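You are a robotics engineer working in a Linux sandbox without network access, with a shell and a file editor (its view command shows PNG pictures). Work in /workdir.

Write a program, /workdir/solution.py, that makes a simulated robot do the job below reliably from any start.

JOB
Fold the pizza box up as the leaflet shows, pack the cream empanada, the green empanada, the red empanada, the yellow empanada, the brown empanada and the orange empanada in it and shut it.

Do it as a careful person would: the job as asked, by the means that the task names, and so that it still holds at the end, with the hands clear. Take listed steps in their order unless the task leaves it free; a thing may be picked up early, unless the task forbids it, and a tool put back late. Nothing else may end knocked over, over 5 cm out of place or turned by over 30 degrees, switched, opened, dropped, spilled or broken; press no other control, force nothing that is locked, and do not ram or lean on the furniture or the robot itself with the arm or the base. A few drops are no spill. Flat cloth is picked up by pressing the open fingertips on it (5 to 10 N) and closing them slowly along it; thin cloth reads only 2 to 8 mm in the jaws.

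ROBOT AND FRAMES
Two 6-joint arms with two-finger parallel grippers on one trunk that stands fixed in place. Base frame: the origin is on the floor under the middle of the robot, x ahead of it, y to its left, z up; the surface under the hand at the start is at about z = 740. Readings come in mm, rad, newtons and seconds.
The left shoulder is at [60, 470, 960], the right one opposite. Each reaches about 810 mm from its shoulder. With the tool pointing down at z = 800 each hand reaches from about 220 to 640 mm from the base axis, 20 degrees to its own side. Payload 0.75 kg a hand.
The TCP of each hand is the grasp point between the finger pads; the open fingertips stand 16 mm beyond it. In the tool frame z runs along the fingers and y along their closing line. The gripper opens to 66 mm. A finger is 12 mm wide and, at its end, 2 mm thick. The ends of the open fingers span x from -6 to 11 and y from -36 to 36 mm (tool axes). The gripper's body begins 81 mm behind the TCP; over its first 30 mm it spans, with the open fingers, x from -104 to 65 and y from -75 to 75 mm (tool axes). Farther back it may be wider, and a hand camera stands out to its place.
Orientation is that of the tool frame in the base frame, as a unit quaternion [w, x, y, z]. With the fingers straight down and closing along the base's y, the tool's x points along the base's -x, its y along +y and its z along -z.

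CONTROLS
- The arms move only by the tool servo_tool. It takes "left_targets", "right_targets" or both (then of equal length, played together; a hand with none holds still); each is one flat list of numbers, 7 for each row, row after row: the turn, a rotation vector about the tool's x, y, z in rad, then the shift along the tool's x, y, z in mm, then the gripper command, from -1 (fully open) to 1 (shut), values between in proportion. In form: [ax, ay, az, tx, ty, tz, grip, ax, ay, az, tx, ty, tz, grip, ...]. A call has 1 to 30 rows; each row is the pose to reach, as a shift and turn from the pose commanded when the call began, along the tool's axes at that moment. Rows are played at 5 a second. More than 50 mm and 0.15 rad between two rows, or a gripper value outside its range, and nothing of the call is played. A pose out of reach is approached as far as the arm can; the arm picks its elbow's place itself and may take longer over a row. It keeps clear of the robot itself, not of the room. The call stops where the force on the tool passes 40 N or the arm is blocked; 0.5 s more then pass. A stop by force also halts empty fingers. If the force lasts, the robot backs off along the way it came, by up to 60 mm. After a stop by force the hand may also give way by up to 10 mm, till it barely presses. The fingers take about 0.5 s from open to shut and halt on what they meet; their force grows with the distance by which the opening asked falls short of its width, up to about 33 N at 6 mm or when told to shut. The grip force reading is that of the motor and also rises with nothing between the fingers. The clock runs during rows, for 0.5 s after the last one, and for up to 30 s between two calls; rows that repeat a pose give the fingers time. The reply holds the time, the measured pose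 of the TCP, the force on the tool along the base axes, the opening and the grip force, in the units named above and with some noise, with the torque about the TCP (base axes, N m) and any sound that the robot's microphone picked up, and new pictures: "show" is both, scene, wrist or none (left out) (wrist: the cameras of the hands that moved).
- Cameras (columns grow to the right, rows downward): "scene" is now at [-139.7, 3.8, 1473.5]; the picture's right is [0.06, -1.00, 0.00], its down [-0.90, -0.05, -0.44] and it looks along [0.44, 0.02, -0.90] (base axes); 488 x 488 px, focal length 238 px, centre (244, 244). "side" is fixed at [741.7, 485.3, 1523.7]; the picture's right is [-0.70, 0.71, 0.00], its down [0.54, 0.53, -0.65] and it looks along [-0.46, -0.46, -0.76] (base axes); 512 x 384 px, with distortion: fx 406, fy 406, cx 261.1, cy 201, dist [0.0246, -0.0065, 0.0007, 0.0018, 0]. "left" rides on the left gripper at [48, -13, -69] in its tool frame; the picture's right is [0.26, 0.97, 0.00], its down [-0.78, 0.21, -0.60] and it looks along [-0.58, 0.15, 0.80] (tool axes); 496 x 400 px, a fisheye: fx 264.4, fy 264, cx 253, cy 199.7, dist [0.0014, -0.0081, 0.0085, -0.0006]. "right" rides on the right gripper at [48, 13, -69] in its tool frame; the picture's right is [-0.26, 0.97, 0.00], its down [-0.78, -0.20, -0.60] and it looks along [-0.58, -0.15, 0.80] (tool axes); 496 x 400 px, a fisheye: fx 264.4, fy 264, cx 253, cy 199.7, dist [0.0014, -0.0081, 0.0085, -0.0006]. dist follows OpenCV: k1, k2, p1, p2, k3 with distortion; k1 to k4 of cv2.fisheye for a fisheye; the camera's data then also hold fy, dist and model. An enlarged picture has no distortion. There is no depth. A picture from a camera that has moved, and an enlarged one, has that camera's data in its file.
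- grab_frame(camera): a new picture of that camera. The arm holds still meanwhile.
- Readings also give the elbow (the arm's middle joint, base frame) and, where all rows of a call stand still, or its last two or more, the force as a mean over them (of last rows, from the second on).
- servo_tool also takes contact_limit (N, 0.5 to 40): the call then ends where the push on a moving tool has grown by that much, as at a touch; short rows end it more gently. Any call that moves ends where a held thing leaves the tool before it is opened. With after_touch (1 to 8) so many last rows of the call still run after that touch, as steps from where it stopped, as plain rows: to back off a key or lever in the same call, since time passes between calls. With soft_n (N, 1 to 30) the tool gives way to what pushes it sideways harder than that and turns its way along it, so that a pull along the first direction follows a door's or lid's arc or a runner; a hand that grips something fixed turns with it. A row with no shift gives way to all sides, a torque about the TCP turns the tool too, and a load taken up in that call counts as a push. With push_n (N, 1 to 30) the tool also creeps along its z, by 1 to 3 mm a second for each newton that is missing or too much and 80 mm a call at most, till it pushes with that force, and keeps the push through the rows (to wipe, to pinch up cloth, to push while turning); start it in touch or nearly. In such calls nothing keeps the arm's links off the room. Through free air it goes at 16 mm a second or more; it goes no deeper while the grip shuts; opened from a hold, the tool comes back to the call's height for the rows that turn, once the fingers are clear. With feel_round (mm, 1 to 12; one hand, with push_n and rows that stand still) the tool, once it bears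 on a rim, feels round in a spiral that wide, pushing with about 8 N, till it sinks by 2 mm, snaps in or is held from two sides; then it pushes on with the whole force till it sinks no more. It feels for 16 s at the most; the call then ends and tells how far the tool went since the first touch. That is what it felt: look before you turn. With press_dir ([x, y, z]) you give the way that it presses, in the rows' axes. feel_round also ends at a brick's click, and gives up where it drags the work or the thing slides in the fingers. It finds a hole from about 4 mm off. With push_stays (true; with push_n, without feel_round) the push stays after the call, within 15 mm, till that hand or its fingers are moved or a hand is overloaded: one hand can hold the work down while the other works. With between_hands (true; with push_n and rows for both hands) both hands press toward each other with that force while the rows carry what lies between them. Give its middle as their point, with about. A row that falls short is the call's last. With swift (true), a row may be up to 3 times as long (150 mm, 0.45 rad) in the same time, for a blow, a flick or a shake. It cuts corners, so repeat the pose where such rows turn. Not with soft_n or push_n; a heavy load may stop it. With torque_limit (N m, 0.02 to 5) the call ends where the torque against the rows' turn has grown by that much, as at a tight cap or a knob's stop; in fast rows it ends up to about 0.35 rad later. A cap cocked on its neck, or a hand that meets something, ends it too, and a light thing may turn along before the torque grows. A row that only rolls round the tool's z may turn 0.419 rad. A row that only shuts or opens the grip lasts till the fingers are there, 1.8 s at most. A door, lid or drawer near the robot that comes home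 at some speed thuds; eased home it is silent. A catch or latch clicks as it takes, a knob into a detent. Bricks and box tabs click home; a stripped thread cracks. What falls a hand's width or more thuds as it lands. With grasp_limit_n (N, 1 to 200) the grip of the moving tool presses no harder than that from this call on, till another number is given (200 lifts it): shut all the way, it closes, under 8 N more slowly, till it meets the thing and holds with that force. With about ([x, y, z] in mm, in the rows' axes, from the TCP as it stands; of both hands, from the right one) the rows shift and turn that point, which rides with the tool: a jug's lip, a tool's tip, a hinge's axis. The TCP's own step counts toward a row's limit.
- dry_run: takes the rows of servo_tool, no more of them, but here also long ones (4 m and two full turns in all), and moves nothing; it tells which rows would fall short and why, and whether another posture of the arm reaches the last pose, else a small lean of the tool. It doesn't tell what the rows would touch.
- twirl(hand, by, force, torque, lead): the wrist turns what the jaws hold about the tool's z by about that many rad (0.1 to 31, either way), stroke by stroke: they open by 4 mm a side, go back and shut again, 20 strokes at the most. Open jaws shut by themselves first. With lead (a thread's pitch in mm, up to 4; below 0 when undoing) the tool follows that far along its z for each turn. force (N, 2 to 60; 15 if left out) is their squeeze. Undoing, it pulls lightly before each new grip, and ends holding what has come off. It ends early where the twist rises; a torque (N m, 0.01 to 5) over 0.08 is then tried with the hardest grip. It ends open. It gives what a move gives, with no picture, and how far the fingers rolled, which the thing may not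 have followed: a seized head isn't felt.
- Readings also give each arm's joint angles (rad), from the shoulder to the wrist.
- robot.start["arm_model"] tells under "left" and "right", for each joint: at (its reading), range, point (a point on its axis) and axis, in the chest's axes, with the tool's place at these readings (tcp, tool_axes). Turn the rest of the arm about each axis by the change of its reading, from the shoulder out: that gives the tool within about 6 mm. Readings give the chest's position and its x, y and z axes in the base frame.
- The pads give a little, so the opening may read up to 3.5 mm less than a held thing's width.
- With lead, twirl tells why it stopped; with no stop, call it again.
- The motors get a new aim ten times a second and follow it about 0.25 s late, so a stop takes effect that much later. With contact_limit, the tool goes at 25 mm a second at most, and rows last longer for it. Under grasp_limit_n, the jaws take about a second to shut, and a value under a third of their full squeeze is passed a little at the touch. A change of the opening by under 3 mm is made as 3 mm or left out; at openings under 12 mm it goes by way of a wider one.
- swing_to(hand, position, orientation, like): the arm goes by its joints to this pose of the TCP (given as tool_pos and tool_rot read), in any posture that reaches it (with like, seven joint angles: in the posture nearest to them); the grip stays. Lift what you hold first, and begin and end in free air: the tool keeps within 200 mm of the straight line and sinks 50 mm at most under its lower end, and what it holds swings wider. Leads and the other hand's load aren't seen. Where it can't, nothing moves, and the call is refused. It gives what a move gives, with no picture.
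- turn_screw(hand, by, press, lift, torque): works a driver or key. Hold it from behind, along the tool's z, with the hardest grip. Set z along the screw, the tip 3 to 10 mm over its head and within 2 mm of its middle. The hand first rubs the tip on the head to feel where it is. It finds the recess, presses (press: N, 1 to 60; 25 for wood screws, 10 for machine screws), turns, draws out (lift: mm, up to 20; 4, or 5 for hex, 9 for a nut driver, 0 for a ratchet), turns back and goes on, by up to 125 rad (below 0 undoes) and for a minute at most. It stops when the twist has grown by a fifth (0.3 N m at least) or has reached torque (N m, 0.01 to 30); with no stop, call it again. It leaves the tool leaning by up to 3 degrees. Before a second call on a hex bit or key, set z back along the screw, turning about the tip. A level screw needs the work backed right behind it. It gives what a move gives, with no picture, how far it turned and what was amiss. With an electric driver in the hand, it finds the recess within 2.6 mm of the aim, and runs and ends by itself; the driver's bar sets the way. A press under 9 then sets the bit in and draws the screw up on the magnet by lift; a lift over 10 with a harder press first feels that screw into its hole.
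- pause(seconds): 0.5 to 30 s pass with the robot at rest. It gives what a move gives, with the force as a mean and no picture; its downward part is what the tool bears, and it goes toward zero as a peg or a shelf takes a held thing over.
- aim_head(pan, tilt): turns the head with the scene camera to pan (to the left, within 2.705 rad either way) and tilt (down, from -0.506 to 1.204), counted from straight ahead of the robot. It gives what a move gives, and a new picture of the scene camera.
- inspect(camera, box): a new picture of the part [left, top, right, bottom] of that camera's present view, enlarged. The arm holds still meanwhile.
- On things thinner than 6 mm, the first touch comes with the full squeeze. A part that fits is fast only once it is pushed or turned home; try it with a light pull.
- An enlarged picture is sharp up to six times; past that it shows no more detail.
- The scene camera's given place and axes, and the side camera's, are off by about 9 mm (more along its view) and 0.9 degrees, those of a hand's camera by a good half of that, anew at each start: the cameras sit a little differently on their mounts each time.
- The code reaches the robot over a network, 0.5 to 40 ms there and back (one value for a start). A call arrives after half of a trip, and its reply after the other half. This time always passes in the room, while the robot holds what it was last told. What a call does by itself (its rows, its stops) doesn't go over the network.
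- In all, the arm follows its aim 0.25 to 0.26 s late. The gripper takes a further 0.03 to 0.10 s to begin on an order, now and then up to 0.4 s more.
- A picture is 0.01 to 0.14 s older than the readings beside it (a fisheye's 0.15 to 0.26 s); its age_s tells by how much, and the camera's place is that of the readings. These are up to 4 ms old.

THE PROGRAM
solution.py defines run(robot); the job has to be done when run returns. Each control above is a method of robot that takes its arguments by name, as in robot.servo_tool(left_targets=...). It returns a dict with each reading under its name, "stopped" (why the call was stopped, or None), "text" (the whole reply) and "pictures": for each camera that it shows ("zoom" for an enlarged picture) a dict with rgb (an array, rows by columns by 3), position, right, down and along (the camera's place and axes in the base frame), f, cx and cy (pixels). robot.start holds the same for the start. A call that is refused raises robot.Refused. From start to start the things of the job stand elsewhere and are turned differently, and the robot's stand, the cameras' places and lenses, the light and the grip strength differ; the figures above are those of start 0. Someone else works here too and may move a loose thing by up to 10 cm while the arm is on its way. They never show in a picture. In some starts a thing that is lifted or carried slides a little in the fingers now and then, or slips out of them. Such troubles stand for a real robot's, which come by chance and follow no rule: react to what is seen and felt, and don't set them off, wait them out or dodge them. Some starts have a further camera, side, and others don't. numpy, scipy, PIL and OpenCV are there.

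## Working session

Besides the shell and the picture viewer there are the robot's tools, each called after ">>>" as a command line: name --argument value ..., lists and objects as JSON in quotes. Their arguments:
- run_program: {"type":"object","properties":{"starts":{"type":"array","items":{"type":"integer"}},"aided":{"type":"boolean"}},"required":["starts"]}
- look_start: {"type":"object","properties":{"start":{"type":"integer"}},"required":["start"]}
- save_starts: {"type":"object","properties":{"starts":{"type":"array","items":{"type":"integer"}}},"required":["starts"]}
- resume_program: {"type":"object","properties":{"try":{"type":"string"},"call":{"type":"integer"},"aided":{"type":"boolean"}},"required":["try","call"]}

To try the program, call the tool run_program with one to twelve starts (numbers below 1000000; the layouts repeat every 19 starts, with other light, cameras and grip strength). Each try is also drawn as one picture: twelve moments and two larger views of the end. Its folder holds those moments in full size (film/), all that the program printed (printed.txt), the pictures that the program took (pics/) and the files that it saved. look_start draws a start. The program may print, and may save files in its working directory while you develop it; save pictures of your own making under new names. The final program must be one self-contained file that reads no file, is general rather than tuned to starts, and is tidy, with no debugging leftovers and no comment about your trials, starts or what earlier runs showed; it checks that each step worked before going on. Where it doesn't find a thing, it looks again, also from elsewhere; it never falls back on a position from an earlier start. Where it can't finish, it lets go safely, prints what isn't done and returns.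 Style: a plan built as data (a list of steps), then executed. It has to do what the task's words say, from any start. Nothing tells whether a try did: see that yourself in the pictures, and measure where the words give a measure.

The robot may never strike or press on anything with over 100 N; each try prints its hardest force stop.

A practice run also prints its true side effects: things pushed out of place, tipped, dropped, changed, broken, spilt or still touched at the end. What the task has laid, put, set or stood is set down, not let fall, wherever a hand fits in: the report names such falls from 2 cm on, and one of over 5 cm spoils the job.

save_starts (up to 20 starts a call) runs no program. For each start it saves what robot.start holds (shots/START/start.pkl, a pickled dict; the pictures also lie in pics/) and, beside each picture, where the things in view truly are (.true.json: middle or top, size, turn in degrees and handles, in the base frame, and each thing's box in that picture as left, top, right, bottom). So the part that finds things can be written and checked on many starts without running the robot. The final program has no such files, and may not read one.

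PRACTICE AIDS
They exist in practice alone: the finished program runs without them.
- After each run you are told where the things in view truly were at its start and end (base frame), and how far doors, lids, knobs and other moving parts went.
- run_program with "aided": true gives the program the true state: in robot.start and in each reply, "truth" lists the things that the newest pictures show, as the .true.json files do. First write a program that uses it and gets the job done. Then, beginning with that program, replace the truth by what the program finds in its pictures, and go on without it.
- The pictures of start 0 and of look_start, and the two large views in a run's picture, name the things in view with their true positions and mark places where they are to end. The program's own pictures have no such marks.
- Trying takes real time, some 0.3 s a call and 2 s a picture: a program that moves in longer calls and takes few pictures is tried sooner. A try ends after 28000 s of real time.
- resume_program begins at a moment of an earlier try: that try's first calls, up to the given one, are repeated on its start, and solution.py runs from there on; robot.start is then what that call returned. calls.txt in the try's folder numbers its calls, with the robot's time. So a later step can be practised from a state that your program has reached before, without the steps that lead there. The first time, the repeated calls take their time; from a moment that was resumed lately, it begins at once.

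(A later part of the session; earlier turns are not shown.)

View /workdir/tmp/m.png

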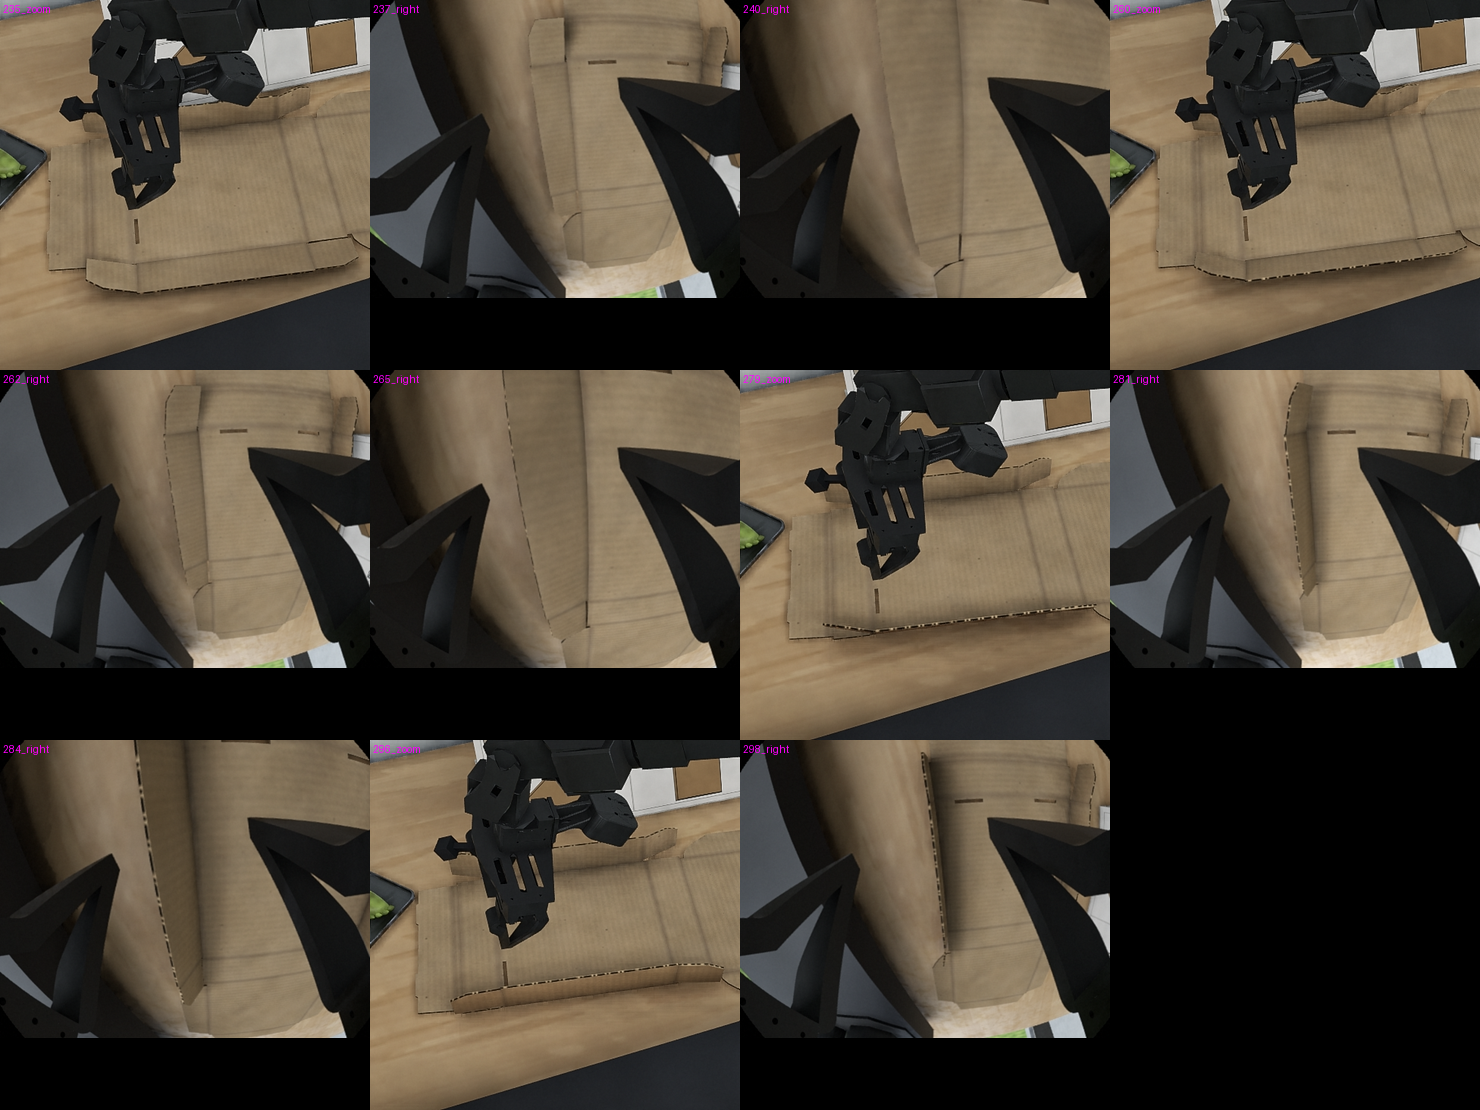

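```bash
cd /workdir; ls; wc -l src/*; cat src/e_lock.py
```

```text
__pycache__
dev
old
pics
runs
shots
solution.py
src
start0
tmp
   354 src/a_arm.py
   280 src/b_see.py
   308 src/c_box.py
   299 src/d_fold.py
   468 src/e_lock.py
   262 src/f_pack.py
    80 src/g_plan.py
  2051 total


# ---------------------------------------------------------------- rolling the front wall over

FORK = 25
AT_FRONT = [(-45, 135), (-10, 115)]
AT_LID = [(-60, -370), (70, -370)]


def on_panel(angles, name, v, z=-CARD):
    """Where a point of a panel's middle line gets to: how far out from the front crease and how high."""
    R, t = panel_frames(angles)[name]
    return (R @ vec(0, v, z) + t - FRONT)[1:]


class Helper:
    """The left hand at a place along the front wall. Its places are counted outward and upward from the wall's crease."""

    def __init__(self, box, along=-10, least_lean=46, out=-14):
        self.box, self.arm, self.along = box, box.rig.left, along
        self.site, choices = box.site_for(self.arm).sub(FRONT), []
        for self.lean in range(least_lean, 60, 3):
            choices.append((min(self.arm.ease([self.pose(out, z, 0) for z in (25, 70)])[0], .15) - self.lean / 400, self.lean))
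        _, self.lean = max(choices)
        way = self.pose(53, 140), self.pose(40, 90, lean=50), self.pose(4, 28, lean=50), self.pose(-14, 60), self.pose(40, 90)
        _, posture = self.arm.ease([a.blend(b, t) for a, b in zip(way, way[1:]) for t in (0, .25, .5, .75)])
        self.site = box.sight(self.arm, (along, 160), rx(-self.lean) @ DOWN, posture, 140).sub(FRONT)

    def pose(self, out, z, w=0, push=0, press=0, tipped=0, lean=0):
        Q, hinge, R = rx(tipped), BACK - FRONT, rx(-max(self.lean, lean, tipped and 36 + tipped / 2)) @ DOWN
        return self.site.pose(hinge + Q @ (vec(self.along, out, z) - hinge), R, w, 1, Q @ vec(0, -push, -press))

    def tip(self):
        return self.site.local(self.arm.now().tip(1))

    def hold_down(self):
        """The fingertips bear on the flat inner wall, just beyond its crease."""
        self.arm.go(self.pose(63, 60), self.pose(63, 16), free=True)
        self.arm.bear(self.arm.touch(self.pose(63 + .6 * (63 - self.tip()[1]), 8, press=22)))

    def lift_wall(self):
        """Slides the lower fingertip up to the fold under the inner wall and carries that fold up."""
        def at_fold(angle, radius, push=0, lift=0):
            Q, R = rx(angle), rx(-min(self.lean, 42 + angle / 3)) @ DOWN
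            return self.site.pose(Q @ (self.along, radius, -CARD), R, OPEN, 1, Q @ (0, -push, lift))
        self.arm.go(at_fold(0, 90).moved(Z * 110), at_fold(0, 115).moved(Z * 45), at_fold(0, 80).moved(Z * 14), free=True)
        self.site.origin[2] += self.arm.touch(at_fold(0, 70).moved(Z * 6)).p[2] - at_fold(0, 70).p[2]
        for way in ([at_fold(0, 68, 3, -3), at_fold(0, 54, 13, -2)],
                    [at_fold(angle, 54, 14, lift) for angle, lift in ((3, 4), (10, 7), (20, 7), (32, 5))]):
            if self.arm.go(*way, step=4.5) not in (None, 'out of reach'):
                raise Stuck('the hands press too hard at the front wall')
        self.arm.go(*(at_fold(angle, radius, push, 4) for angle, radius, push in ((45, 54, 10), (60, 53, 7), (78, 51, 5))), step=6)
        self.arm.go(at_fold(65, 62), at_fold(50, 70), at_fold(40, 110), step=10, free=True)

    def steer(self, out, *to):
        """Shifts the hand till the wall stands just short of upright; any farther, and it wedges in between the sides."""
        for _ in range(4):
            self.arm.go(self.pose(out, *to), step=3, rows=2, jaw_step=5)
            off = self.box.glance(vec(0, 50, 20), 180)['front'] - 87
            if -4 < off < 4.5:
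                break
            out += np.clip(.7 * off, -7, 7)
        return out

    def hold(self):
        """The upper fingertip bears on the inner wall, which keeps the front wall up and the floor down."""
        w, gap = FORK / cosd(self.lean), FORK * sind(self.lean) / cosd(self.lean)
        self.arm.go(self.pose(85, 70, OPEN), self.pose(72, 12, OPEN), free=True)
        self.arm.go(self.pose(42, 14, OPEN), self.pose(25, 34, OPEN, 2.5), self.pose(7, 40, OPEN, 5), step=5)
        out = self.steer(5, 40, OPEN, 5)
        self.arm.go(self.pose(out, 66 - gap, w, 4), jaw_step=5)
        borne_on = max(96, self.box.angles['inner'] + 14)
        for z, push, press in ((56, 3, 6), (48, 2, 10), (44, 1, 14), (42, 1, 18)):
            if self.box.angles['inner'] < borne_on:
                out = self.steer(out, z - gap, w, push, press)

    def over_ridge(self):
        self.arm.go(self.pose(6, 20, 56), self.pose(30, 40, 56), self.pose(30, 75, 30), self.pose(-15, 62), free=True)
        self.arm.go(self.pose(-15, 46, 0, 1, 6), step=5)

    def press_ridge(self, force):
        return self.arm.bear(self.pose(-15, min(self.tip()[2], 52), 0, force / 8, force), 37)

    def back_up(self):
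        """Keeps the box from sliding, the hand lying low under the flap's way."""
        self.arm.go(*(self.pose(*to, lean=50) for to in ((40, 90), (30, 30), (4, 28))), free=True)

    def leave(self):
        now = self.arm.now()
        self.arm.go(*(Pose(now.p + self.site.axes @ by, now.R, now.w) for by in ((0, 0, 3), (0, 4, 9), (0, 50, 35), (-20, 110, 120))), free=True)


class Anchor:
    """The right hand's fingertips hold the blank down, the hand leaning away from the front wall."""

    def __init__(self, box, at):
        self.arm, self.at = box.rig.right, at
        self.site = box.sight(self.arm, at, DOWN)

    def pose(self, z, press=0):
        return self.site.pose((*self.at, z), rx(27) @ DOWN, 6, -1, (0, 0, -press))

    def press(self, force=28):
        self.arm.go(self.pose(80), self.pose(20), free=True)
        self.arm.bear(self.arm.touch(self.pose(8, force)))

    def lift(self):
        self.arm.go(self.pose(0), self.pose(12), step=3)
        self.arm.go(self.pose(100), free=True)


class Roll:
    """The right hand rolls the front wall over the ears and squeezes it till its tabs click into the floor."""

    def __init__(self, box):
        self.rig, self.arm = box.rig, box.rig.right
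        self.site = box.sight(self.arm, (60, -20), DOWN, high=130).sub(FRONT)

    def pose(self, out, z, w, press=0, pull=0, lean=0, jaw=None):
        return self.site.pose((64, out, z), rx(lean) @ ry(8) @ DOWN, w, -1, (0, pull, -press), jaw=jaw)

    def tip(self):
        return self.site.local(self.arm.now().tip(-1))

    def straddle(self, angles):
        """Comes down with one finger behind the front wall, while the other turns the inner wall down."""
        out, z = on_panel(angles, 'inner', 197)
        self.arm.go(self.pose(out, 90, 50), self.pose(out, z + 8, 50), step=15, free=True)
        self.arm.go(self.pose(out, z, 48, 8), step=4)
        for press in (10, 12, 15, 18, 22, 26, 26):
            z = min(self.tip()[2], 58) - 5
            if z > 19:
                out = -np.sqrt(39 ** 2 - (54 - z) ** 2)
                self.arm.go(self.pose(out, z, 6 - out + max(z - 40, 0), press, press / 8), rows=3)
        if self.tip()[2] > 36:
            raise Stuck('the inner wall does not go down')

    def pinch(self):
        """Holds the two walls together low down and lightly, since a hard squeeze would keep the ridge from flattening."""
        self.arm.go(*(self.pose(3 - max(jaw, 10), 15, max(jaw, 10), 7, jaw=jaw) for jaw in (21, 16, 12, 7)), rows=3)
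        self.rig.call('pause', seconds=1.5)
        if not 7.5 < self.arm.now().w < 18:
            raise Stuck('the fingers have missed the front wall')

    def draw_down(self):
        """Squeezes at the foot of the inner wall and rolls the pinch inward, which draws that wall down."""
        out = self.tip()[1]
        for lean, hard in ((6, False), (6, True), (24, True), (24, False), (6, False)):
            w = 10 + 36 * sind(lean) / cosd(lean)
            if self.rig.clicks < 2 or not hard and lean < 10:
                self.arm.go(self.pose(out, 13 - lean / 6, w, 5, lean=lean, jaw=0 if hard else w), rows=4)

    def ease(self, w):
        _, out, z = self.site.local(self.arm.now().tip())
        self.arm.go(self.pose(out - w / 2 - 1, z, w), rows=4)

    def let_go(self):
        self.ease(16)
        self.ease(34)
        self.arm.go(self.pose(self.tip()[1], 70, 34), self.pose(-70, 130, OPEN), free=True)


def tip_forward(box):
    """The left hand holds the inner wall down while the right one swings the tray up by a side."""
    box.sight(box.rig.right, (0, -60), DOWN)
    helper = Helper(box, 0, 25, 63)
    helper.hold_down()
    handle = Handle(box, SIDES, vec(0, 161, 0), -X, 48)
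    box.doubts.update(inner=(0, 50))
    handle.take()
    handle.swing(0, 48, 4)
    box.rig.call('pause', seconds=2)
    handle.swing(48, 26, 2)
    helper.leave()
    handle.swing(26, 0)
    handle.let_go(0)
    box.search()


def crease_inner(box):
    """A crease that is too stiff for one hand is started with both."""
    try:
        fold(box, 'inner', 8, tries=2)
    except Stuck:
        tip_forward(box)
        fold(box, 'inner', 8, tries=2)


def raise_front(box):
    if box.angles['front'] < 17:
        anchor = Anchor(box, (0, 10))
        anchor.press(24)
        helper = Helper(box, 0)
        box.doubts.update({'front': (0, 70), 'inner': (50, 90), 'far front ear': (50, 100), 'near front ear': (50, 100)})
        helper.lift_wall()
        helper.leave()
        anchor.lift()
        box.sight(box.rig.right, (0, 60), DOWN)
    if box.angles['front'] < 17:
        raise Stuck('the front wall does not stay up')


def roll_over(box):
    rig = box.rig
    if box.angles['front'] < 80:
        rig.clicks, anchor = 0, Anchor(box, (-50, 0))
        anchor.press(22)
        helper = Helper(box, -55)
        box.angles.update({'front': 86, 'top': np.clip(box.angles['top'], 4, 40), 'far front ear': 90, 'near front ear': 90})
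        box.doubts = {'front': (20, 104), 'inner': (55, 135)}
        helper.hold()
        anchor.lift()
    else:
        helper = Helper(box, -55)
    roll = Roll(box)
    box.doubts.update(front=(0, 96), top=(0, 90), inner=(50, 120))
    if box.angles['front'] < 76:
        raise Stuck('the front wall has fallen back')
    roll.straddle(box.angles)
    roll.pinch()
    helper.over_ridge()
    for force in (31, 33, 35, 35):
        if rig.clicks < 2:
            if not helper.press_ridge(force):
                helper.press_ridge(force - 5)
            roll.draw_down()
    roll.let_go()
    helper.leave()
    box.angles.update({name: 90 for name in PANELS if name in ('top', 'inner') or 'front' in name or 'side' in name})
    box.doubts = {'front': (40, 92)}
    box.sight(rig.right, (0, 0), DOWN)
    if box.angles['front'] < 80 or not rig.clicks:
        box.doubts.update({'far side': (70, 90), 'near side': (70, 90), 'front': (0, 92), 'top': (0, 90), 'inner': (50, 120)})
        raise Stuck('the front wall has not locked')
    rig.left.park()


# ---------------------------------------------------------------- the back wall and the lid

TUCKED, HOME = 7, 1.5                               # degrees that the lid may gape with its flap in, and when shut


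def tip_tray(box):
    """Starts the back crease: the right hand holds the back wall down, the left swings the tray up and back."""
    anchor, helper, start = Anchor(box, (-10, -140)), Helper(box), max(box.angles['back'], 0)
    anchor.press()
    box.doubts.update(back=(0, 40))
    helper.arm.go(helper.pose(60, 70, 40, tipped=start), helper.pose(25, 30, 40, tipped=start), free=True)
    helper.arm.go(helper.pose(2, 30, 40, 8, tipped=start), step=5)
    tipped = [helper.pose(0, 30, 40, 9, tipped=angle) for angle in np.arange(start, 67 + start, 6)]
    while len(tipped) > 6 and helper.arm.ease(tipped)[0] < .08:
        tipped.pop()
    helper.arm.go(*tipped[1:], *tipped[-1:] * 8, *tipped[:4:-1], helper.pose(0, 30, 40, 3, tipped=24), step=10)
    anchor.lift()
    helper.arm.go(*(helper.pose(0, 30, 40, tipped=angle) for angle in (16, 8, 0)), helper.pose(40, 35, 40), step=6, free=True)
    helper.leave()
    box.sight(box.rig.right, (0, -200), DOWN)
    if box.angles['back'] < 8:
        raise Stuck('the back crease has not given')


class Pinch:
    """The right hand takes a wing or the flap of the raised lid by its faces."""

    def __init__(self, box, name):
        self.box, self.arm, self.name, side = box, box.rig.right, name, np.sign(PANELS[name][1][0])
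        self.edge, self.depth = (vec(137 * side, -310, -CARD / 2), -24 * side * X) if side else (vec(0, -398, -CARD / 2), 26 * Y)
        self.site, choices = box.site_for(self.arm), []
        for skew, flip in itertools.product((30, 22, 38, 14), (0, 180 * side)):
            self.attitude = rz(skew * side) @ rx(90) @ DOWN @ rz(flip)
            poses = [self.pose(0, 60, 55), *(self.pose(angle, CARD) for angle in range(40, 121, 20))]
            ease, posture = self.arm.ease(poses)
            blocked = not all(pose.clears_platform() for pose in poses)
            choices.append((min(ease, .25) - (skew - 30) ** 2 / 1600 + .1 * poses[3].R[2, 0] - .3 * blocked, self.attitude, posture))
        ease, self.attitude, self.posture = max(choices, key=first)
        self.ease = ease  # DEV
        if ease < -.4:
            raise Stuck(f'the {name} is out of reach')

    def sight(self):
        self.box.doubt('back', 6, 6)
        if self.box.angles['lid'] > 1:
            self.box.doubt('lid', self.box.angles['lid'] + 2, 2)
        upright = self.pose(80, OPEN)
        R = turn(np.cross(upright.R[:, 2], -Z), np.degrees(np.arccos(-upright.R[2, 2])) / 2) @ upright.R
        self.site = self.box.sight(self.arm, (self.edge[0], -340), R, self.posture, 200)
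        return self.box.angles[self.name]

    def pose(self, angle, w, off=0, back=None, press=0):
        """Over a low flap the hand is kept steeper than the card, so that it clears the table."""
        angles = {**self.box.angles, 'back': back or self.box.angles['back']}
        (R, t), (Q, _) = (panel_frames({**angles, self.name: fold})[self.name] for fold in (angle, max(angle, 38)))
        at = R @ self.edge + t + Q @ (self.depth - off * self.attitude[:, 2] + Z * max(38 - angle, 0) / 3)
        return self.site.pose(at, Q @ self.attitude, w, force=-press * Z, jaw=0 if w == CARD else w)

    def take(self):
        angle = self.box.angles[self.name]
        w = 60 if angle < 30 else 38
        self.arm.go(self.pose(angle, w, 55).moved(Z * 50), self.pose(angle, w, 55), free=True)
        self.arm.go(self.pose(angle, w), step=14, free=True)
        self.arm.go(*[self.pose(max(angle, 38), CARD)] * 2, rows=4)
        if self.arm.now().w < .8:
            raise Stuck(f'the fingers have missed the {self.name}')

    def let_go(self, angle, back=None):
        self.arm.go(self.pose(angle, 26, 0, back), self.pose(angle, 26, 70, back), rows=3, free=True)

    def bend(self, end):
        self.take()
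        self.log = 'w%.1f g%.0f' % (self.arm.now().w, self.arm.grip())  # DEV
        self.arm.go(*(self.pose(angle, CARD) for angle in np.linspace(max(self.box.angles[self.name], 38), end, 9)))
        self.log += ' to %.0f w%.1f g%.0f F%s' % (end, self.arm.now().w, self.arm.grip(), np.round(self.arm.force()))  # DEV
        self.arm.go(*(self.pose(angle, CARD) for angle in np.linspace(end, end / 2, 5)), turn_step=8)
        self.let_go(end / 2)

    def swing_lid(self):
        """Swings the lid up about the back crease and lays it down again."""
        angle = max(self.box.angles[self.name], 38)
        self.take()
        backs = (*np.linspace(self.box.angles['back'], 80, 10), *[80] * 8, *np.linspace(70, 30, 5))
        self.arm.go(*(self.pose(min(angle, 124 - back), CARD, 0, back, max(back - 50, 0) / 8) for back in backs), step=14)
        self.let_go(angle, 30)


def bend(box, name, wanted, end):
    pinch = Pinch(box, name)
    angle = pinch.sight()
    for more in (0, 10, 20):
        if angle > wanted:
            return
        box.doubts[name] = (0, 90)
        pinch.bend(end + more)
        angle = pinch.sight()
        log(name, pinch.log, '=> %.0f' % angle, brief())  # DEV
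    if angle <= wanted:
        raise Stuck(f'the {name} does not stay bent')


def raise_back(box):
    """A back wall that has sprung back too far is swung up by the lid, while the left hand keeps the box from sliding."""
    if box.angles['back'] < 17:
        arrange(box, [Need([*AT_LID, (0, -490)], AT_FRONT)])
        helper, pinch = Helper(box), Pinch(box, 'flap')
        pinch.sight()
        helper.back_up()
        box.doubts.update(back=(0, 60), lid=(0, 24), flap=(0, 40))
        pinch.swing_lid()
        helper.leave()
        box.search()
        box.doubts = {}
    if box.angles['back'] < 10:
        raise Stuck('the back wall does not stay up')


class Lid:
    """The right hand brings the lid over and holds it by its rear edge; the left one guides the flap in and presses it home."""

    # back wall, lid, how far along the lid the fingertip bears, the hand's lean, the opening
    RISE = ((30, 0, 175, 59), (55, 0, 165, 62), (78, 10, 145, 58), (88, 26, 118, 50, 15), (90, 45, 85, 35, 45))
    LOWER = ((90, 45, 50, 28, OPEN), (90, 60, 44, 30, OPEN), (90, 63, 48, 34, 58))

    def __init__(self, box):
        self.box, self.arm, self.helper, self.gap = box, box.rig.right, Helper(box, least_lean=31), 22
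        self.site = box.sight(self.arm, (0, -60), rx(20) @ DOWN, high=max(170, box.rig.overhead - TABLE - 40))

    def pose(self, back, lid, along, lean, w=0, off=0, press=0):
        out, z = on_panel({'back': back, 'lid': lid}, 'lid', -155 - along, -CARD - off)
        return self.site.pose(FRONT + (0, out, max(z, 19)), rx(lean) @ DOWN, w, 1, -press * Z)

    def bring_over(self):
        """A lid whose crease has given before is pushed close to that crease, so that the back wall stands up first."""
        arm, back, lid = self.arm, self.box.angles['back'], self.box.angles['lid']
        low = min(back + lid - 4, 16)
        beside, below, rise = (low, 0, 290, 53, 0, 30), (low, 0, 178, 57, 0, 34), self.RISE
        if lid > 20:
            beside, below, rise = (back, lid, 25, 40, 0, 60), (back, lid, 16, 40, 0, 14), ((72, 45, 16, 40), (90, 45, 18, 35, 0, 0, 4))
        self.helper.back_up()
        above = self.pose(*beside)
        arm.go(above.moved(Z * (arm.goal.p - above.p)), above, self.pose(*below), turn_step=7, free=True)
        arm.go(*(self.pose(*to) for to in rise), step=14)
        arm.go(*(self.pose(*to) for to in self.LOWER), step=5)
        self.measure(self.gap)

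    def measure(self, expected):
        """Finds by how many degrees the lid gapes."""
        box = self.box
        box.angles.update(back=89, lid=91 - expected)
        box.doubts = {'back': (68, 92), 'lid': (44, 100), 'flap': (20, 110)}
        box.glance(vec(0, 0, 40), 200)
        self.gap, self.helper.site = 180 - box.angles['back'] - box.angles['lid'], box.site_for(self.helper.arm).sub(FRONT)

    def hold_at(self, gap):
        for _ in range(4):
            if abs(self.gap - gap) > 2:
                by = np.clip(self.gap - gap, -12, 12)
                self.arm.go(self.arm.goal.moved(-Z * .85 * by), rows=3, step=2)
                self.measure(self.gap - by)
            if self.arm.force()[2] > 20:
                break
        return abs(self.gap - gap) < 5

    def bear_down(self, force):
        hold = self.arm.goal
        self.arm.bear(Pose((*hold.p[:2], self.arm.now().p[2]), hold.R, hold.w, self.pose(*self.LOWER[-1], press=force).load), rounds=2)

    def flap_edge(self):
        return on_panel(self.box.angles, 'flap', -398)

    def tuck(self):
        """The side of the left finger takes the flap's edge in over the ridge, and the edge slides down it as down a shoehorn.

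        Returns whether the flap is in; it is if the lid stays down when the right hand rises."""
        helper = self.helper
        if not self.hold_at(20):
            if self.gap < TUCKED:
                return True
            raise Stuck('the lid does not come down')
        out, z = self.flap_edge()
        helper.arm.go(helper.pose(55, helper.tip()[2], lean=45), helper.pose(55, z), helper.pose(out + 8, z - 3), free=True)
        helper.arm.go(helper.pose(out - 10, z - 20, 0, 1), helper.pose(-17, 62, 0, 2), step=4)
        self.measure(self.gap - 3)
        helper.arm.go(helper.pose(-16, 46, 0, 1.5), step=4)
        for force in (20, 26, 31):
            self.bear_down(force)
            self.measure(12)
            if self.gap < 12:
                break
        for _ in range(2):
            if not helper.arm.go(helper.pose(-14, 56, 0, 1.5), helper.pose(0, 60), helper.pose(40, 62), step=4, free=True):
                break
        self.measure(2)
        return self.gap < 2 or (self.gap < 11 and self.flap_edge()[0] < 5)

    def press_home(self):
        helper = self.helper
        helper.arm.go(helper.pose(20, 100), helper.pose(-30, 90), free=True)
        helper.arm.go(helper.pose(-30, 51), helper.pose(-30, 49, press=8), step=5)
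        helper.arm.go(helper.pose(-30, 60), step=3)

    def leave(self):
        hold = self.arm.now()
        self.arm.go(*(hold.moved(self.site.axes @ by) for by in ((0, -8, 10), (0, -20, 50))), step=3)
        self.arm.go(hold.moved(self.site.axes @ (0, -120, 150)), free=True)
        self.helper.leave()


def is_shut(box, gap):
    """Whether the lid hides the empanadas and gapes by less than so many degrees."""
    view = box.head.zoom(box.site.origin, 200)
    return (180 - box.angles['back'] - box.angles['lid'] < gap
            and all(spot(view, colour, box.site.world(slot), 20)[0] < .33 for colour, slot in SLOTS.items()))


def shut(box):
    tucked, lid = is_shut(box, TUCKED), Lid(box)
    try:
        if not tucked:
            lid.bring_over()
        if tucked or any(lid.tuck() for _ in range(3)):
            lid.press_home()
        lid.leave()
        lid.measure(0)
        if not is_shut(box, HOME):
            raise Stuck('the lid does not stay shut')
    except Stuck:
        box.angles.update(back=54, lid=54)
        box.doubts = {'back': (30, 92), 'lid': (30, 96), 'flap': (20, 100)}
        raise
```

```bash
cd /workdir; cat src/g_plan.py; cat dev/final.sh; cat dev/mk.sh; cat dev/x0.py
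```

```text
# ---------------------------------------------------------------- the plan

Step = collections.namedtuple('Step', 'name need act arguments', defaults=[()])


def side_steps(side, end, beyond, nearest):
    """The long crease is too stiff to start from flat, so the side is first lifted by a raised ear."""
    ear, corner, edge = (vec(*FLAPS[f'{side} {part}'][2]) for part in (f'{end} ear', 'corner', 'side'))
    out = np.sign(edge) * (1, 0)
    need = Need([corner + beyond * out, edge + beyond * out], clear=[(-out[0] * u, v) for u, v in ((120, 215), (135, 160), (147, -200), (147, -340))],
                firm=[corner + 9 * out, edge + 9 * out, ear * (1, 1.07)], nearest=nearest)
    return [Step(f'lift the {side} {end} ear', need, fold, (f'{side} {end} ear', 12)),
            Step(f'start the {side} side', need, fold, (f'{side} corner', 9)),
            Step(f'raise the {side} side', need, fold, (f'{side} side', 82, 165))]


def wing_steps(side, e, wrist):
    flat = Need([(e * 180, v) for v in (-315, -275)], clear=[(-e * 128, v) for v in (100, -100, -350)], firm=[(e * 100, -295)],
                nearest=350 + 110 * e)
    return [Step(f'bend the {side} wing up', Need([(e * 160, -310), wrist]), bend, (f'{side} wing', 28, 112)),
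            Step(f'fold the {side} wing in', flat, fold, (f'{side} wing', 87, 180))]


PLAN = [
    Step('find the blank', None, survey),
    Step('draw the blank clear of the sheet', None, free_blank),
    Step('make room beside the sheet', None, nudge_sheet),
    *side_steps('far', 'back', 9, 440),
    *side_steps('near', 'front', 19, 240),
    Step('turn the near front ear in', Need([(-148, 65)], nearest=270), turn_in, (Ear, 'near front ear', 62)),
    Step('turn the near back ear in', Need([(-148, -65)], nearest=290), turn_in, (Ear, 'near back ear', 56)),
    Step('turn the far back ear in', Need([(148, -65)]), turn_in, (Ear, 'far back ear', 56)),
    Step('turn the far front ear in', Need([(148, 65)]), turn_in, (Ear, 'far front ear', 62)),
    Step('crease the inner wall', Need([(-20, 218), (20, 218), (140, -30)], [(-20, 205), (20, 205), (0, 170)]), crease_inner),
    Step('fold the inner wall up', Need([(-20, 218), (20, 218)]), fold, ('inner', 62, 135)),
    Step('raise the front wall', Need([(70, 10), (-70, 10)], [(-20, 195), (20, 195), (0, 150)]), raise_front),
    Step('roll the front wall over', Need([(130, 70), (-70, 0)], AT_FRONT, firm=[(-72, 105), (-72, 0)]), roll_over),
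    Step('tuck the far back ear in', Need([(135, -86), (-50, -86)]), turn_in, (Tuck, 'far back ear', 84)),
    Step('tuck the near back ear in', Need([(-110, -86), (70, -86)]), turn_in, (Tuck, 'near back ear', 84)),
    Step('bend the back wall up', Need([(-60, -140), (70, -140), (-100, -330)], AT_FRONT + [(-10, 10)]), tip_tray),
    Step('raise the back wall', None, raise_back),
    *wing_steps('far', 1, (215, -465)),
    *wing_steps('near', -1, (-190, -400)),
    Step('fold the flap in', Need([*AT_LID, (0, -490)]), bend, ('flap', 46, 118)),
    Step('slide the box to the sheet', Need([(-90, -60), (-90, 60), (70, -60), *AT_LID], AT_FRONT + [(0, -44)], stretch=.25), Box.search),
    *(Step(f'pack the {colour} empanada', None, pack, (colour,)) for colour in COLOURS),
    Step('count the empanadas', None, count),
    Step('shut the lid', None, shut),
    Step('slide the sheet back', None, return_sheet),
]
TRIES = 6


def run(robot):
    rig = Rig(robot)
    box = Box(rig)
    for number, step in enumerate(PLAN):
        for attempt in range(TRIES):
            try:
                begin(box, step, attempt)  # DEV
                if attempt and box.table:
                    box.search()
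                if step.need:
                    arrange(box, [later.need for later in PLAN[number:] if later.need])
                step.act(box, *step.arguments)
                break
            except (Stuck, robot.Refused) as trouble:
                reason = trouble
                log('TROUBLE', trouble)  # DEV
                for arm in rig.arms[::-1]:
                    arm.withdraw()
        else:
            print(f'Stopped, because {reason}. Not done: ' + '; '.join(step.name for step in PLAN[number:]) + '.')
            break
    for arm in rig.arms:
        with contextlib.suppress(Stuck, robot.Refused):
            arm.park()
    finish(box)  # DEV
#!/bin/sh
cd /workdir; cat src/[a-y]_*.py | grep -v '# DEV$' > solution.py; python3 -m py_compile solution.py; python3 dev/names.py; grep -n "DEV\|log(\|RIG\|truth" solution.py; wc -l solution.py
python3 - <<'PY'
import ast,re
src=open('/workdir/solution.py').read(); tree=ast.parse(src)
for f in ast.walk(tree):
    if isinstance(f,ast.FunctionDef):
        st={n.id for n in ast.walk(f) if isinstance(n,ast.Name) and isinstance(n.ctx,ast.Store)}|{a.arg for a in f.args.args}
        ld={n.id for n in ast.walk(f) if isinstance(n,ast.Name) and isinstance(n.ctx,ast.Load)}
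        if st-ld-{'_','self'}: print('unused in',f.name,st-ld-{'_','self'})
        if len(re.findall(r'\b'+f.name+r'\b',src))<2: print('never called',f.name)
for n in tree.body:
    if isinstance(n,ast.Assign):
        for t in ast.walk(n.targets[0]):
            if isinstance(t,ast.Name) and len(re.findall(r'\b'+t.id+r'\b',src))<2: print('unused const',t.id)
st={n.attr for n in ast.walk(tree) if isinstance(n,ast.Attribute) and isinstance(n.ctx,ast.Store)}; ld={n.attr for n in ast.walk(tree) if isinstance(n,ast.Attribute) and isinstance(n.ctx,ast.Load)}
print('unused attrs',st-ld, 'longest line',max(map(len,src.split('\n'))))
PY
#!/bin/sh
cd /workdir; cat src/[a-y]_*.py dev/hooks.py "$@" > solution.py; python3 -m py_compile solution.py
LIMIT=7000; TRACE=('shut',)
```

```bash
cd /workdir; cat dev/hooks.py; ls runs | tail -15; diff old/src14/e_lock.py src/e_lock.py
```

```text
# ---- development hooks
import pickle, os, time, sys, traceback
np.set_printoptions(precision=1, suppress=True, linewidth=220)
TRUE = {'far side': 'left side', 'near side': 'right side', 'far wing': 'left lid wing', 'near wing': 'right lid wing', 'flap': 'lid flap', 'front': 'front wall', 'top': 'wall top', 'inner': 'inner wall', 'back': 'back wall', 'lid': 'lid',
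        'far front ear': 'left front ear', 'near front ear': 'right front ear', 'far back ear': 'left back ear', 'near back ear': 'right back ear'}
LOG, T0, TRACE, FALLBACK, LIMIT, RIG, BOX, TROUBLES = open('log.txt', 'w'), time.time(), (), False, 5000, None, None, []
_print = print
def log(*a):
    if a[0] == 'TROUBLE': TROUBLES.append('%s:%s' % (STEP, str(a[1])[:40]))
    _print(RIG and RIG.n, *a, file=LOG, flush=True)
def print(*a): log(*a); _print(str(a[0])[:90])
class Enough(BaseException): pass
def short(k): return ''.join(w[0] for w in k.split()) if ' ' in k else k
_init, _call = Rig.__init__, Rig.call
def _note(s, r):
    s.n += 1
    if s.n:
        for l in r['text'].split('\n'):
            if not l.startswith(('time:', 'left_', 'right_', 'chest', 'head pan', 'right joints allow', 'left joints allow', 'stops so far', 'a new picture')) and 'right_tool_pos' in r and l.strip(): log('   !', l[:150])
    for t in r.get('truth') or []: s.truth[t['name']] = dict(t, n=s.n)
    if r.get('truth'): s.things = r['truth']
    for k, p in (r.get('pictures') or {}).items(): p['file'] = '%03d_%s' % (s.n, k); s.n and _print(p['file'], file=open('pics.txt', 'a'))
    return r
def _rig_init(s, robot):
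    global RIG
    if 'arm_model' not in robot.start: robot.start['arm_model'] = pickle.load(open('/workdir/shots/0/start.pkl', 'rb'))['arm_model']
    RIG = s; s.n = -1; s.truth = {}; s.things = []; _note(s, robot.start); _init(s, robot)
Rig.__init__ = _rig_init
def _timed_call(s, tool, **k):
    if time.time() - T0 > LIMIT: raise Enough('time')
    try: return _note(s, _call(s, tool, **k))
    except s.robot.Refused as e: s.n += 1; log('   ! refused', tool, str(e)[:200]); raise
Rig.call = _timed_call
def truesite():
    b = RIG.truth['pizza box']; return Site(vec(*b['centre'][:2], 743), rz(b['yaw'] - 180))
def trueangle(name, age=3):
    t = RIG.truth.get('pizza box ' + TRUE[name])
    if t and t['n'] >= RIG.n - age: return t['now']
    t = RIG.truth.get('pizza box lid')
    if name == 'back' and t and t['n'] >= RIG.n - age:
        c = truesite().local(vec(*t['centre'])) - FRONT
        return min(np.arange(-4, 100, 1.), key=lambda b: norm(on_panel({'back': b, 'lid': t['now']}, 'lid', -256.5, -1.5) - c[1:]))
def brief(keys=TRUE, age=3):
    b = RIG.truth.get('pizza box')
    if b is None: return ''
    out = '[%d %d %d t%d%s]' % (*b['centre'][:2], b['yaw'] % 360 - 180, b['tilt'], '' if b['n'] >= RIG.n - age else "'")
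    for k in keys:
        a, t = trueangle(k, age), RIG.truth.get('pizza box ' + TRUE[k])
        if a is not None and abs(a) > 2: out += ' %s=%.0f' % (short(k), a)
        elif a is None and t and abs(t['now']) > 2: out += " %s=%.0f'" % (short(k), t['now'])
    return out
def nearest(p):
    es = [t for t in RIG.things if t['name'] == 'empanada']
    if not es: return ''
    t = min(es, key=lambda t: norm(vec(*t['centre']) - p)); return 'true-%s yaw %.0f tilt %.0f' % (vec(*t['centre']) - p, t['yaw'] % 360, t['tilt'])
def _rec(k): return (k.view.camera['file'], k.view.p, k.view.R, k.c, k.B, k.angles)
_fit, _measure, _track, _look, _go, _arrange = Box.fit, Box.measure, Box.track, Box.look, Arm.go, arrange
RECS = open('recs.pkl', 'wb')
def fit(s, view, c, B, pivot, spread, count, **g):
    k = s.lastfit = _fit(s, view, c, B, pivot, spread, count, **g)
    pickle.dump(('fit', RIG.n, _rec(k), (c, B, pivot, spread, count), dict(s.angles), dict(s.doubts), RIG.truth.get('pizza box'), {n: trueangle(n) for n in TRUE if n != 'back'}), RECS); return k
def measure(s, *ks, **o):
    d = dict(s.doubts); _measure(s, *ks, **o); T = {n: trueangle(n, 0 if 'shut' in STEP else 3) for n in d}
    if d:
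        pickle.dump(('measure', RIG.n, [_rec(k) for k in ks], d, T, dict(s.angles)), RECS); RECS.flush()
        log('   measure', *['%s %.0f/%s' % (short(n), s.angles[n], '?' if T[n] is None else '%.0f%s' % (T[n], ' BAD' * int(abs(T[n] - s.angles[n]) > 7 and n not in ('top', 'inner')))) for n in d])
    for n in d:
        if FALLBACK and T[n] is not None and abs(T[n] - s.angles[n]) > 7 and n not in ('top', 'inner'): s.angles[n] = T[n]
def track(s, *a, **k):
    r = _track(s, *a, **k); e = ''
    if RIG.truth.get('pizza box', {}).get('n') == RIG.n: e = '%s %.1f' % ((s.site.origin - truesite().origin)[:2], bearing((truesite().axes.T @ s.site.axes)[:, 0]))
    log('   track %.2f' % s.lastfit.match(), 'WEAK' * (not r), np.round(s.site.origin[:2]), '%.0f' % bearing(s.site.axes[:, 0]), 'err', e); return r
def look(s, arm, *a, **k):
    r = _look(s, arm, *a, **k); log('   look', arm.name, '%.2f' % s.lastfit.match(), 'WEAK' * (not r), arm.error[:3], np.degrees(arm.error[3:])); return r
def go(s, *a, **k):
    r = _go(s, *a, **k); f = sys._getframe(1); name = f.f_code.co_name
    if any(t in STEP for t in TRACE) and ARRANGED and name not in ('travel', 'touch'):
        RIG.call('inspect', camera='scene', box=TRACEBOX); site = BOX.site_for(s).sub(FRONT)
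        keys = [k for k in TRUE if k in STEP or k == STEP.split()[2] + ' side'] if 'ear in' in STEP else ('front', 'top', 'inner', 'far front ear', 'near front ear', 'far side', 'near side') if 'front wall' in STEP or 'inner' in STEP else ('top', 'back', 'lid', 'flap', 'far wing', 'near wing')
        log('      >', name, s.name[0], np.round(site.local(s.now().tip(getattr(f.f_locals.get('self'), 'inner', 1 if s.name == 'left' or 'front wall' not in STEP else -1)))), 'w%.0f g%.0f F%s' % (s.now().w, s.grip(), np.round(s.force())) + ' q%.1f' % s.joints()[4] * int(s.joints()[4] < .3), brief(keys, 0), 'STOP' * bool(r))
    return r
def arrange(box, needs):
    global ARRANGED
    ARRANGED = False; _arrange(box, needs); ARRANGED = True; _box(box)
    here = vec(*box.site.origin[:2], bearing(box.site.axes[:, 0]))[None]; _dump(box); log('arranged', here[0], 'strain %.1f crowd %.1f' % (strain(box, here, needs[0])[0], crowding(box, here)[0]))
def _box(box):
    global TRACEBOX
    u = View(box.head.picture, box.head.shift, box.head.Q).pixels(box.site.world((0, 70, 30) if 'front wall' in STEP else (0, -60, 60))); h = 42 if 'front wall' in STEP else 70; TRACEBOX = [int(v) for v in (*u - h, *u + h)]
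Box.fit, Box.measure, Box.track, Box.look, Arm.go = fit, measure, track, look, go
def _plain(v):
    if isinstance(v, (Pose, Site, Table)): return ('#', type(v).__name__, {k: _plain(x) for k, x in vars(v).items()})
    if isinstance(v, (list, tuple)): return type(v)(_plain(x) for x in v)
    if isinstance(v, dict): return {k: _plain(x) for k, x in v.items()}
    return v
def _back(v):
    if isinstance(v, tuple) and len(v) == 3 and isinstance(v[0], str) and v[0] == '#':
        o = object.__new__(globals()[v[1]]); vars(o).update(_back(v[2])); return o
    if isinstance(v, (list, tuple)): return type(v)(_back(x) for x in v)
    if isinstance(v, dict): return {k: _back(x) for k, x in v.items()}
    return v
STEP, ARRANGED, RESUME, TRACEBOX = '', True, None, None
def begin(box, step, attempt):
    global STEP, BOX, ARRANGED
    STEP, BOX, ARRANGED = step.name, box, True; _box(box); _dump(box)
    log('STEP', step.name, attempt or '', 'sim %.0f real %.0f' % (RIG.last['time'], time.time() - T0), brief(age=9999))
def _dump(box):
    pickle.dump([_plain({k: v for k, v in vars(o).items() if k not in ('rig', 'head', 'lastfit', 'robot', 'arms', 'left', 'right', 'last')}) for o in (RIG, RIG.left, RIG.right, box, box.head)], open(f'state_{RIG.n}.pkl', 'wb'))
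_box_init = Box.__init__
def _box_start(s, rig):
    if not RESUME: return _box_init(s, rig)
    s.rig, s.head = rig, object.__new__(Head); s.head.rig = rig; s.sheet_places = []; s.fallen = set()
    for o, p in zip((rig, rig.left, rig.right, s, s.head), pickle.load(open('/workdir/runs/%s/state_%d.pkl' % RESUME, 'rb'))): vars(o).update(_back(p))
Box.__init__ = _box_start
def finish(box):
    box.head.zoom(box.site.world((0, -30, 30)), 200); log('END sim %.0f real %.0f' % (RIG.last['time'], time.time() - T0), brief())
def only(*keys): PLAN[:] = [s for k in keys for s in PLAN if k in s.name]
def between(a, b=None):
    names = [s.name for s in PLAN]; i = lambda k: next(j for j, n in enumerate(names) if k in n); PLAN[:] = PLAN[i(a):b and i(b) + 1]
def setup(robot): pass
def once():
    act = PLAN[-1].act
    def just_once(box, *a):
        try: act(box, *a)
        except Stuck as e: log('TROUBLE', e); finish(box); raise Enough('once')
    PLAN[-1] = PLAN[-1]._replace(act=just_once); PLAN.append(Step('the end now', None, lambda box: None))
_run = run
def run(robot):
    setup(robot)
    try: _run(robot)
    except Enough as e: log('ENOUGH', e); _print('enough at', STEP)
    except Exception: log(traceback.format_exc()); _print('CRASH', traceback.format_exc()[-70:].strip())
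    _print(len(TROUBLES), 'troubles')
161_start170
162_start156
162_start165
163_start171
163_start172
163_start173
163_start174
163_start177
163_start179
163_start181
163_start183
163_start184
163_start185
163_start186
163_start188
239a240,242
> TUCKED, HOME = 7, 1.5                               # degrees that the lid may gape with its flap in, and when shut
> 
> 
407c410,412
<         """The side of the left finger takes the flap's edge in over the ridge, and the edge slides down it as down a shoehorn."""
---
>         """The side of the left finger takes the flap's edge in over the ridge, and the edge slides down it as down a shoehorn.
> 
>         Returns whether the flap is in; it is if the lid stays down when the right hand rises."""
409a415,416
>             if self.gap < TUCKED:
>                 return True
440c447,448
< def is_shut(box):
---
> def is_shut(box, gap):
>     """Whether the lid hides the empanadas and gapes by less than so many degrees."""
442c450
<     return (box.angles['back'] + box.angles['lid'] > 177
---
>     return (180 - box.angles['back'] - box.angles['lid'] < gap
447,449c455
<     if is_shut(box):
<         return
<     lid = Lid(box)
---
>     tucked, lid = is_shut(box, TUCKED), Lid(box)
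451,452c457,459
<         lid.bring_over()
<         if any(lid.tuck() for _ in range(3)):
---
>         if not tucked:
>             lid.bring_over()
>         if tucked or any(lid.tuck() for _ in range(3)):
456c463
<         if not is_shut(box):
---
>         if not is_shut(box, HOME):
```

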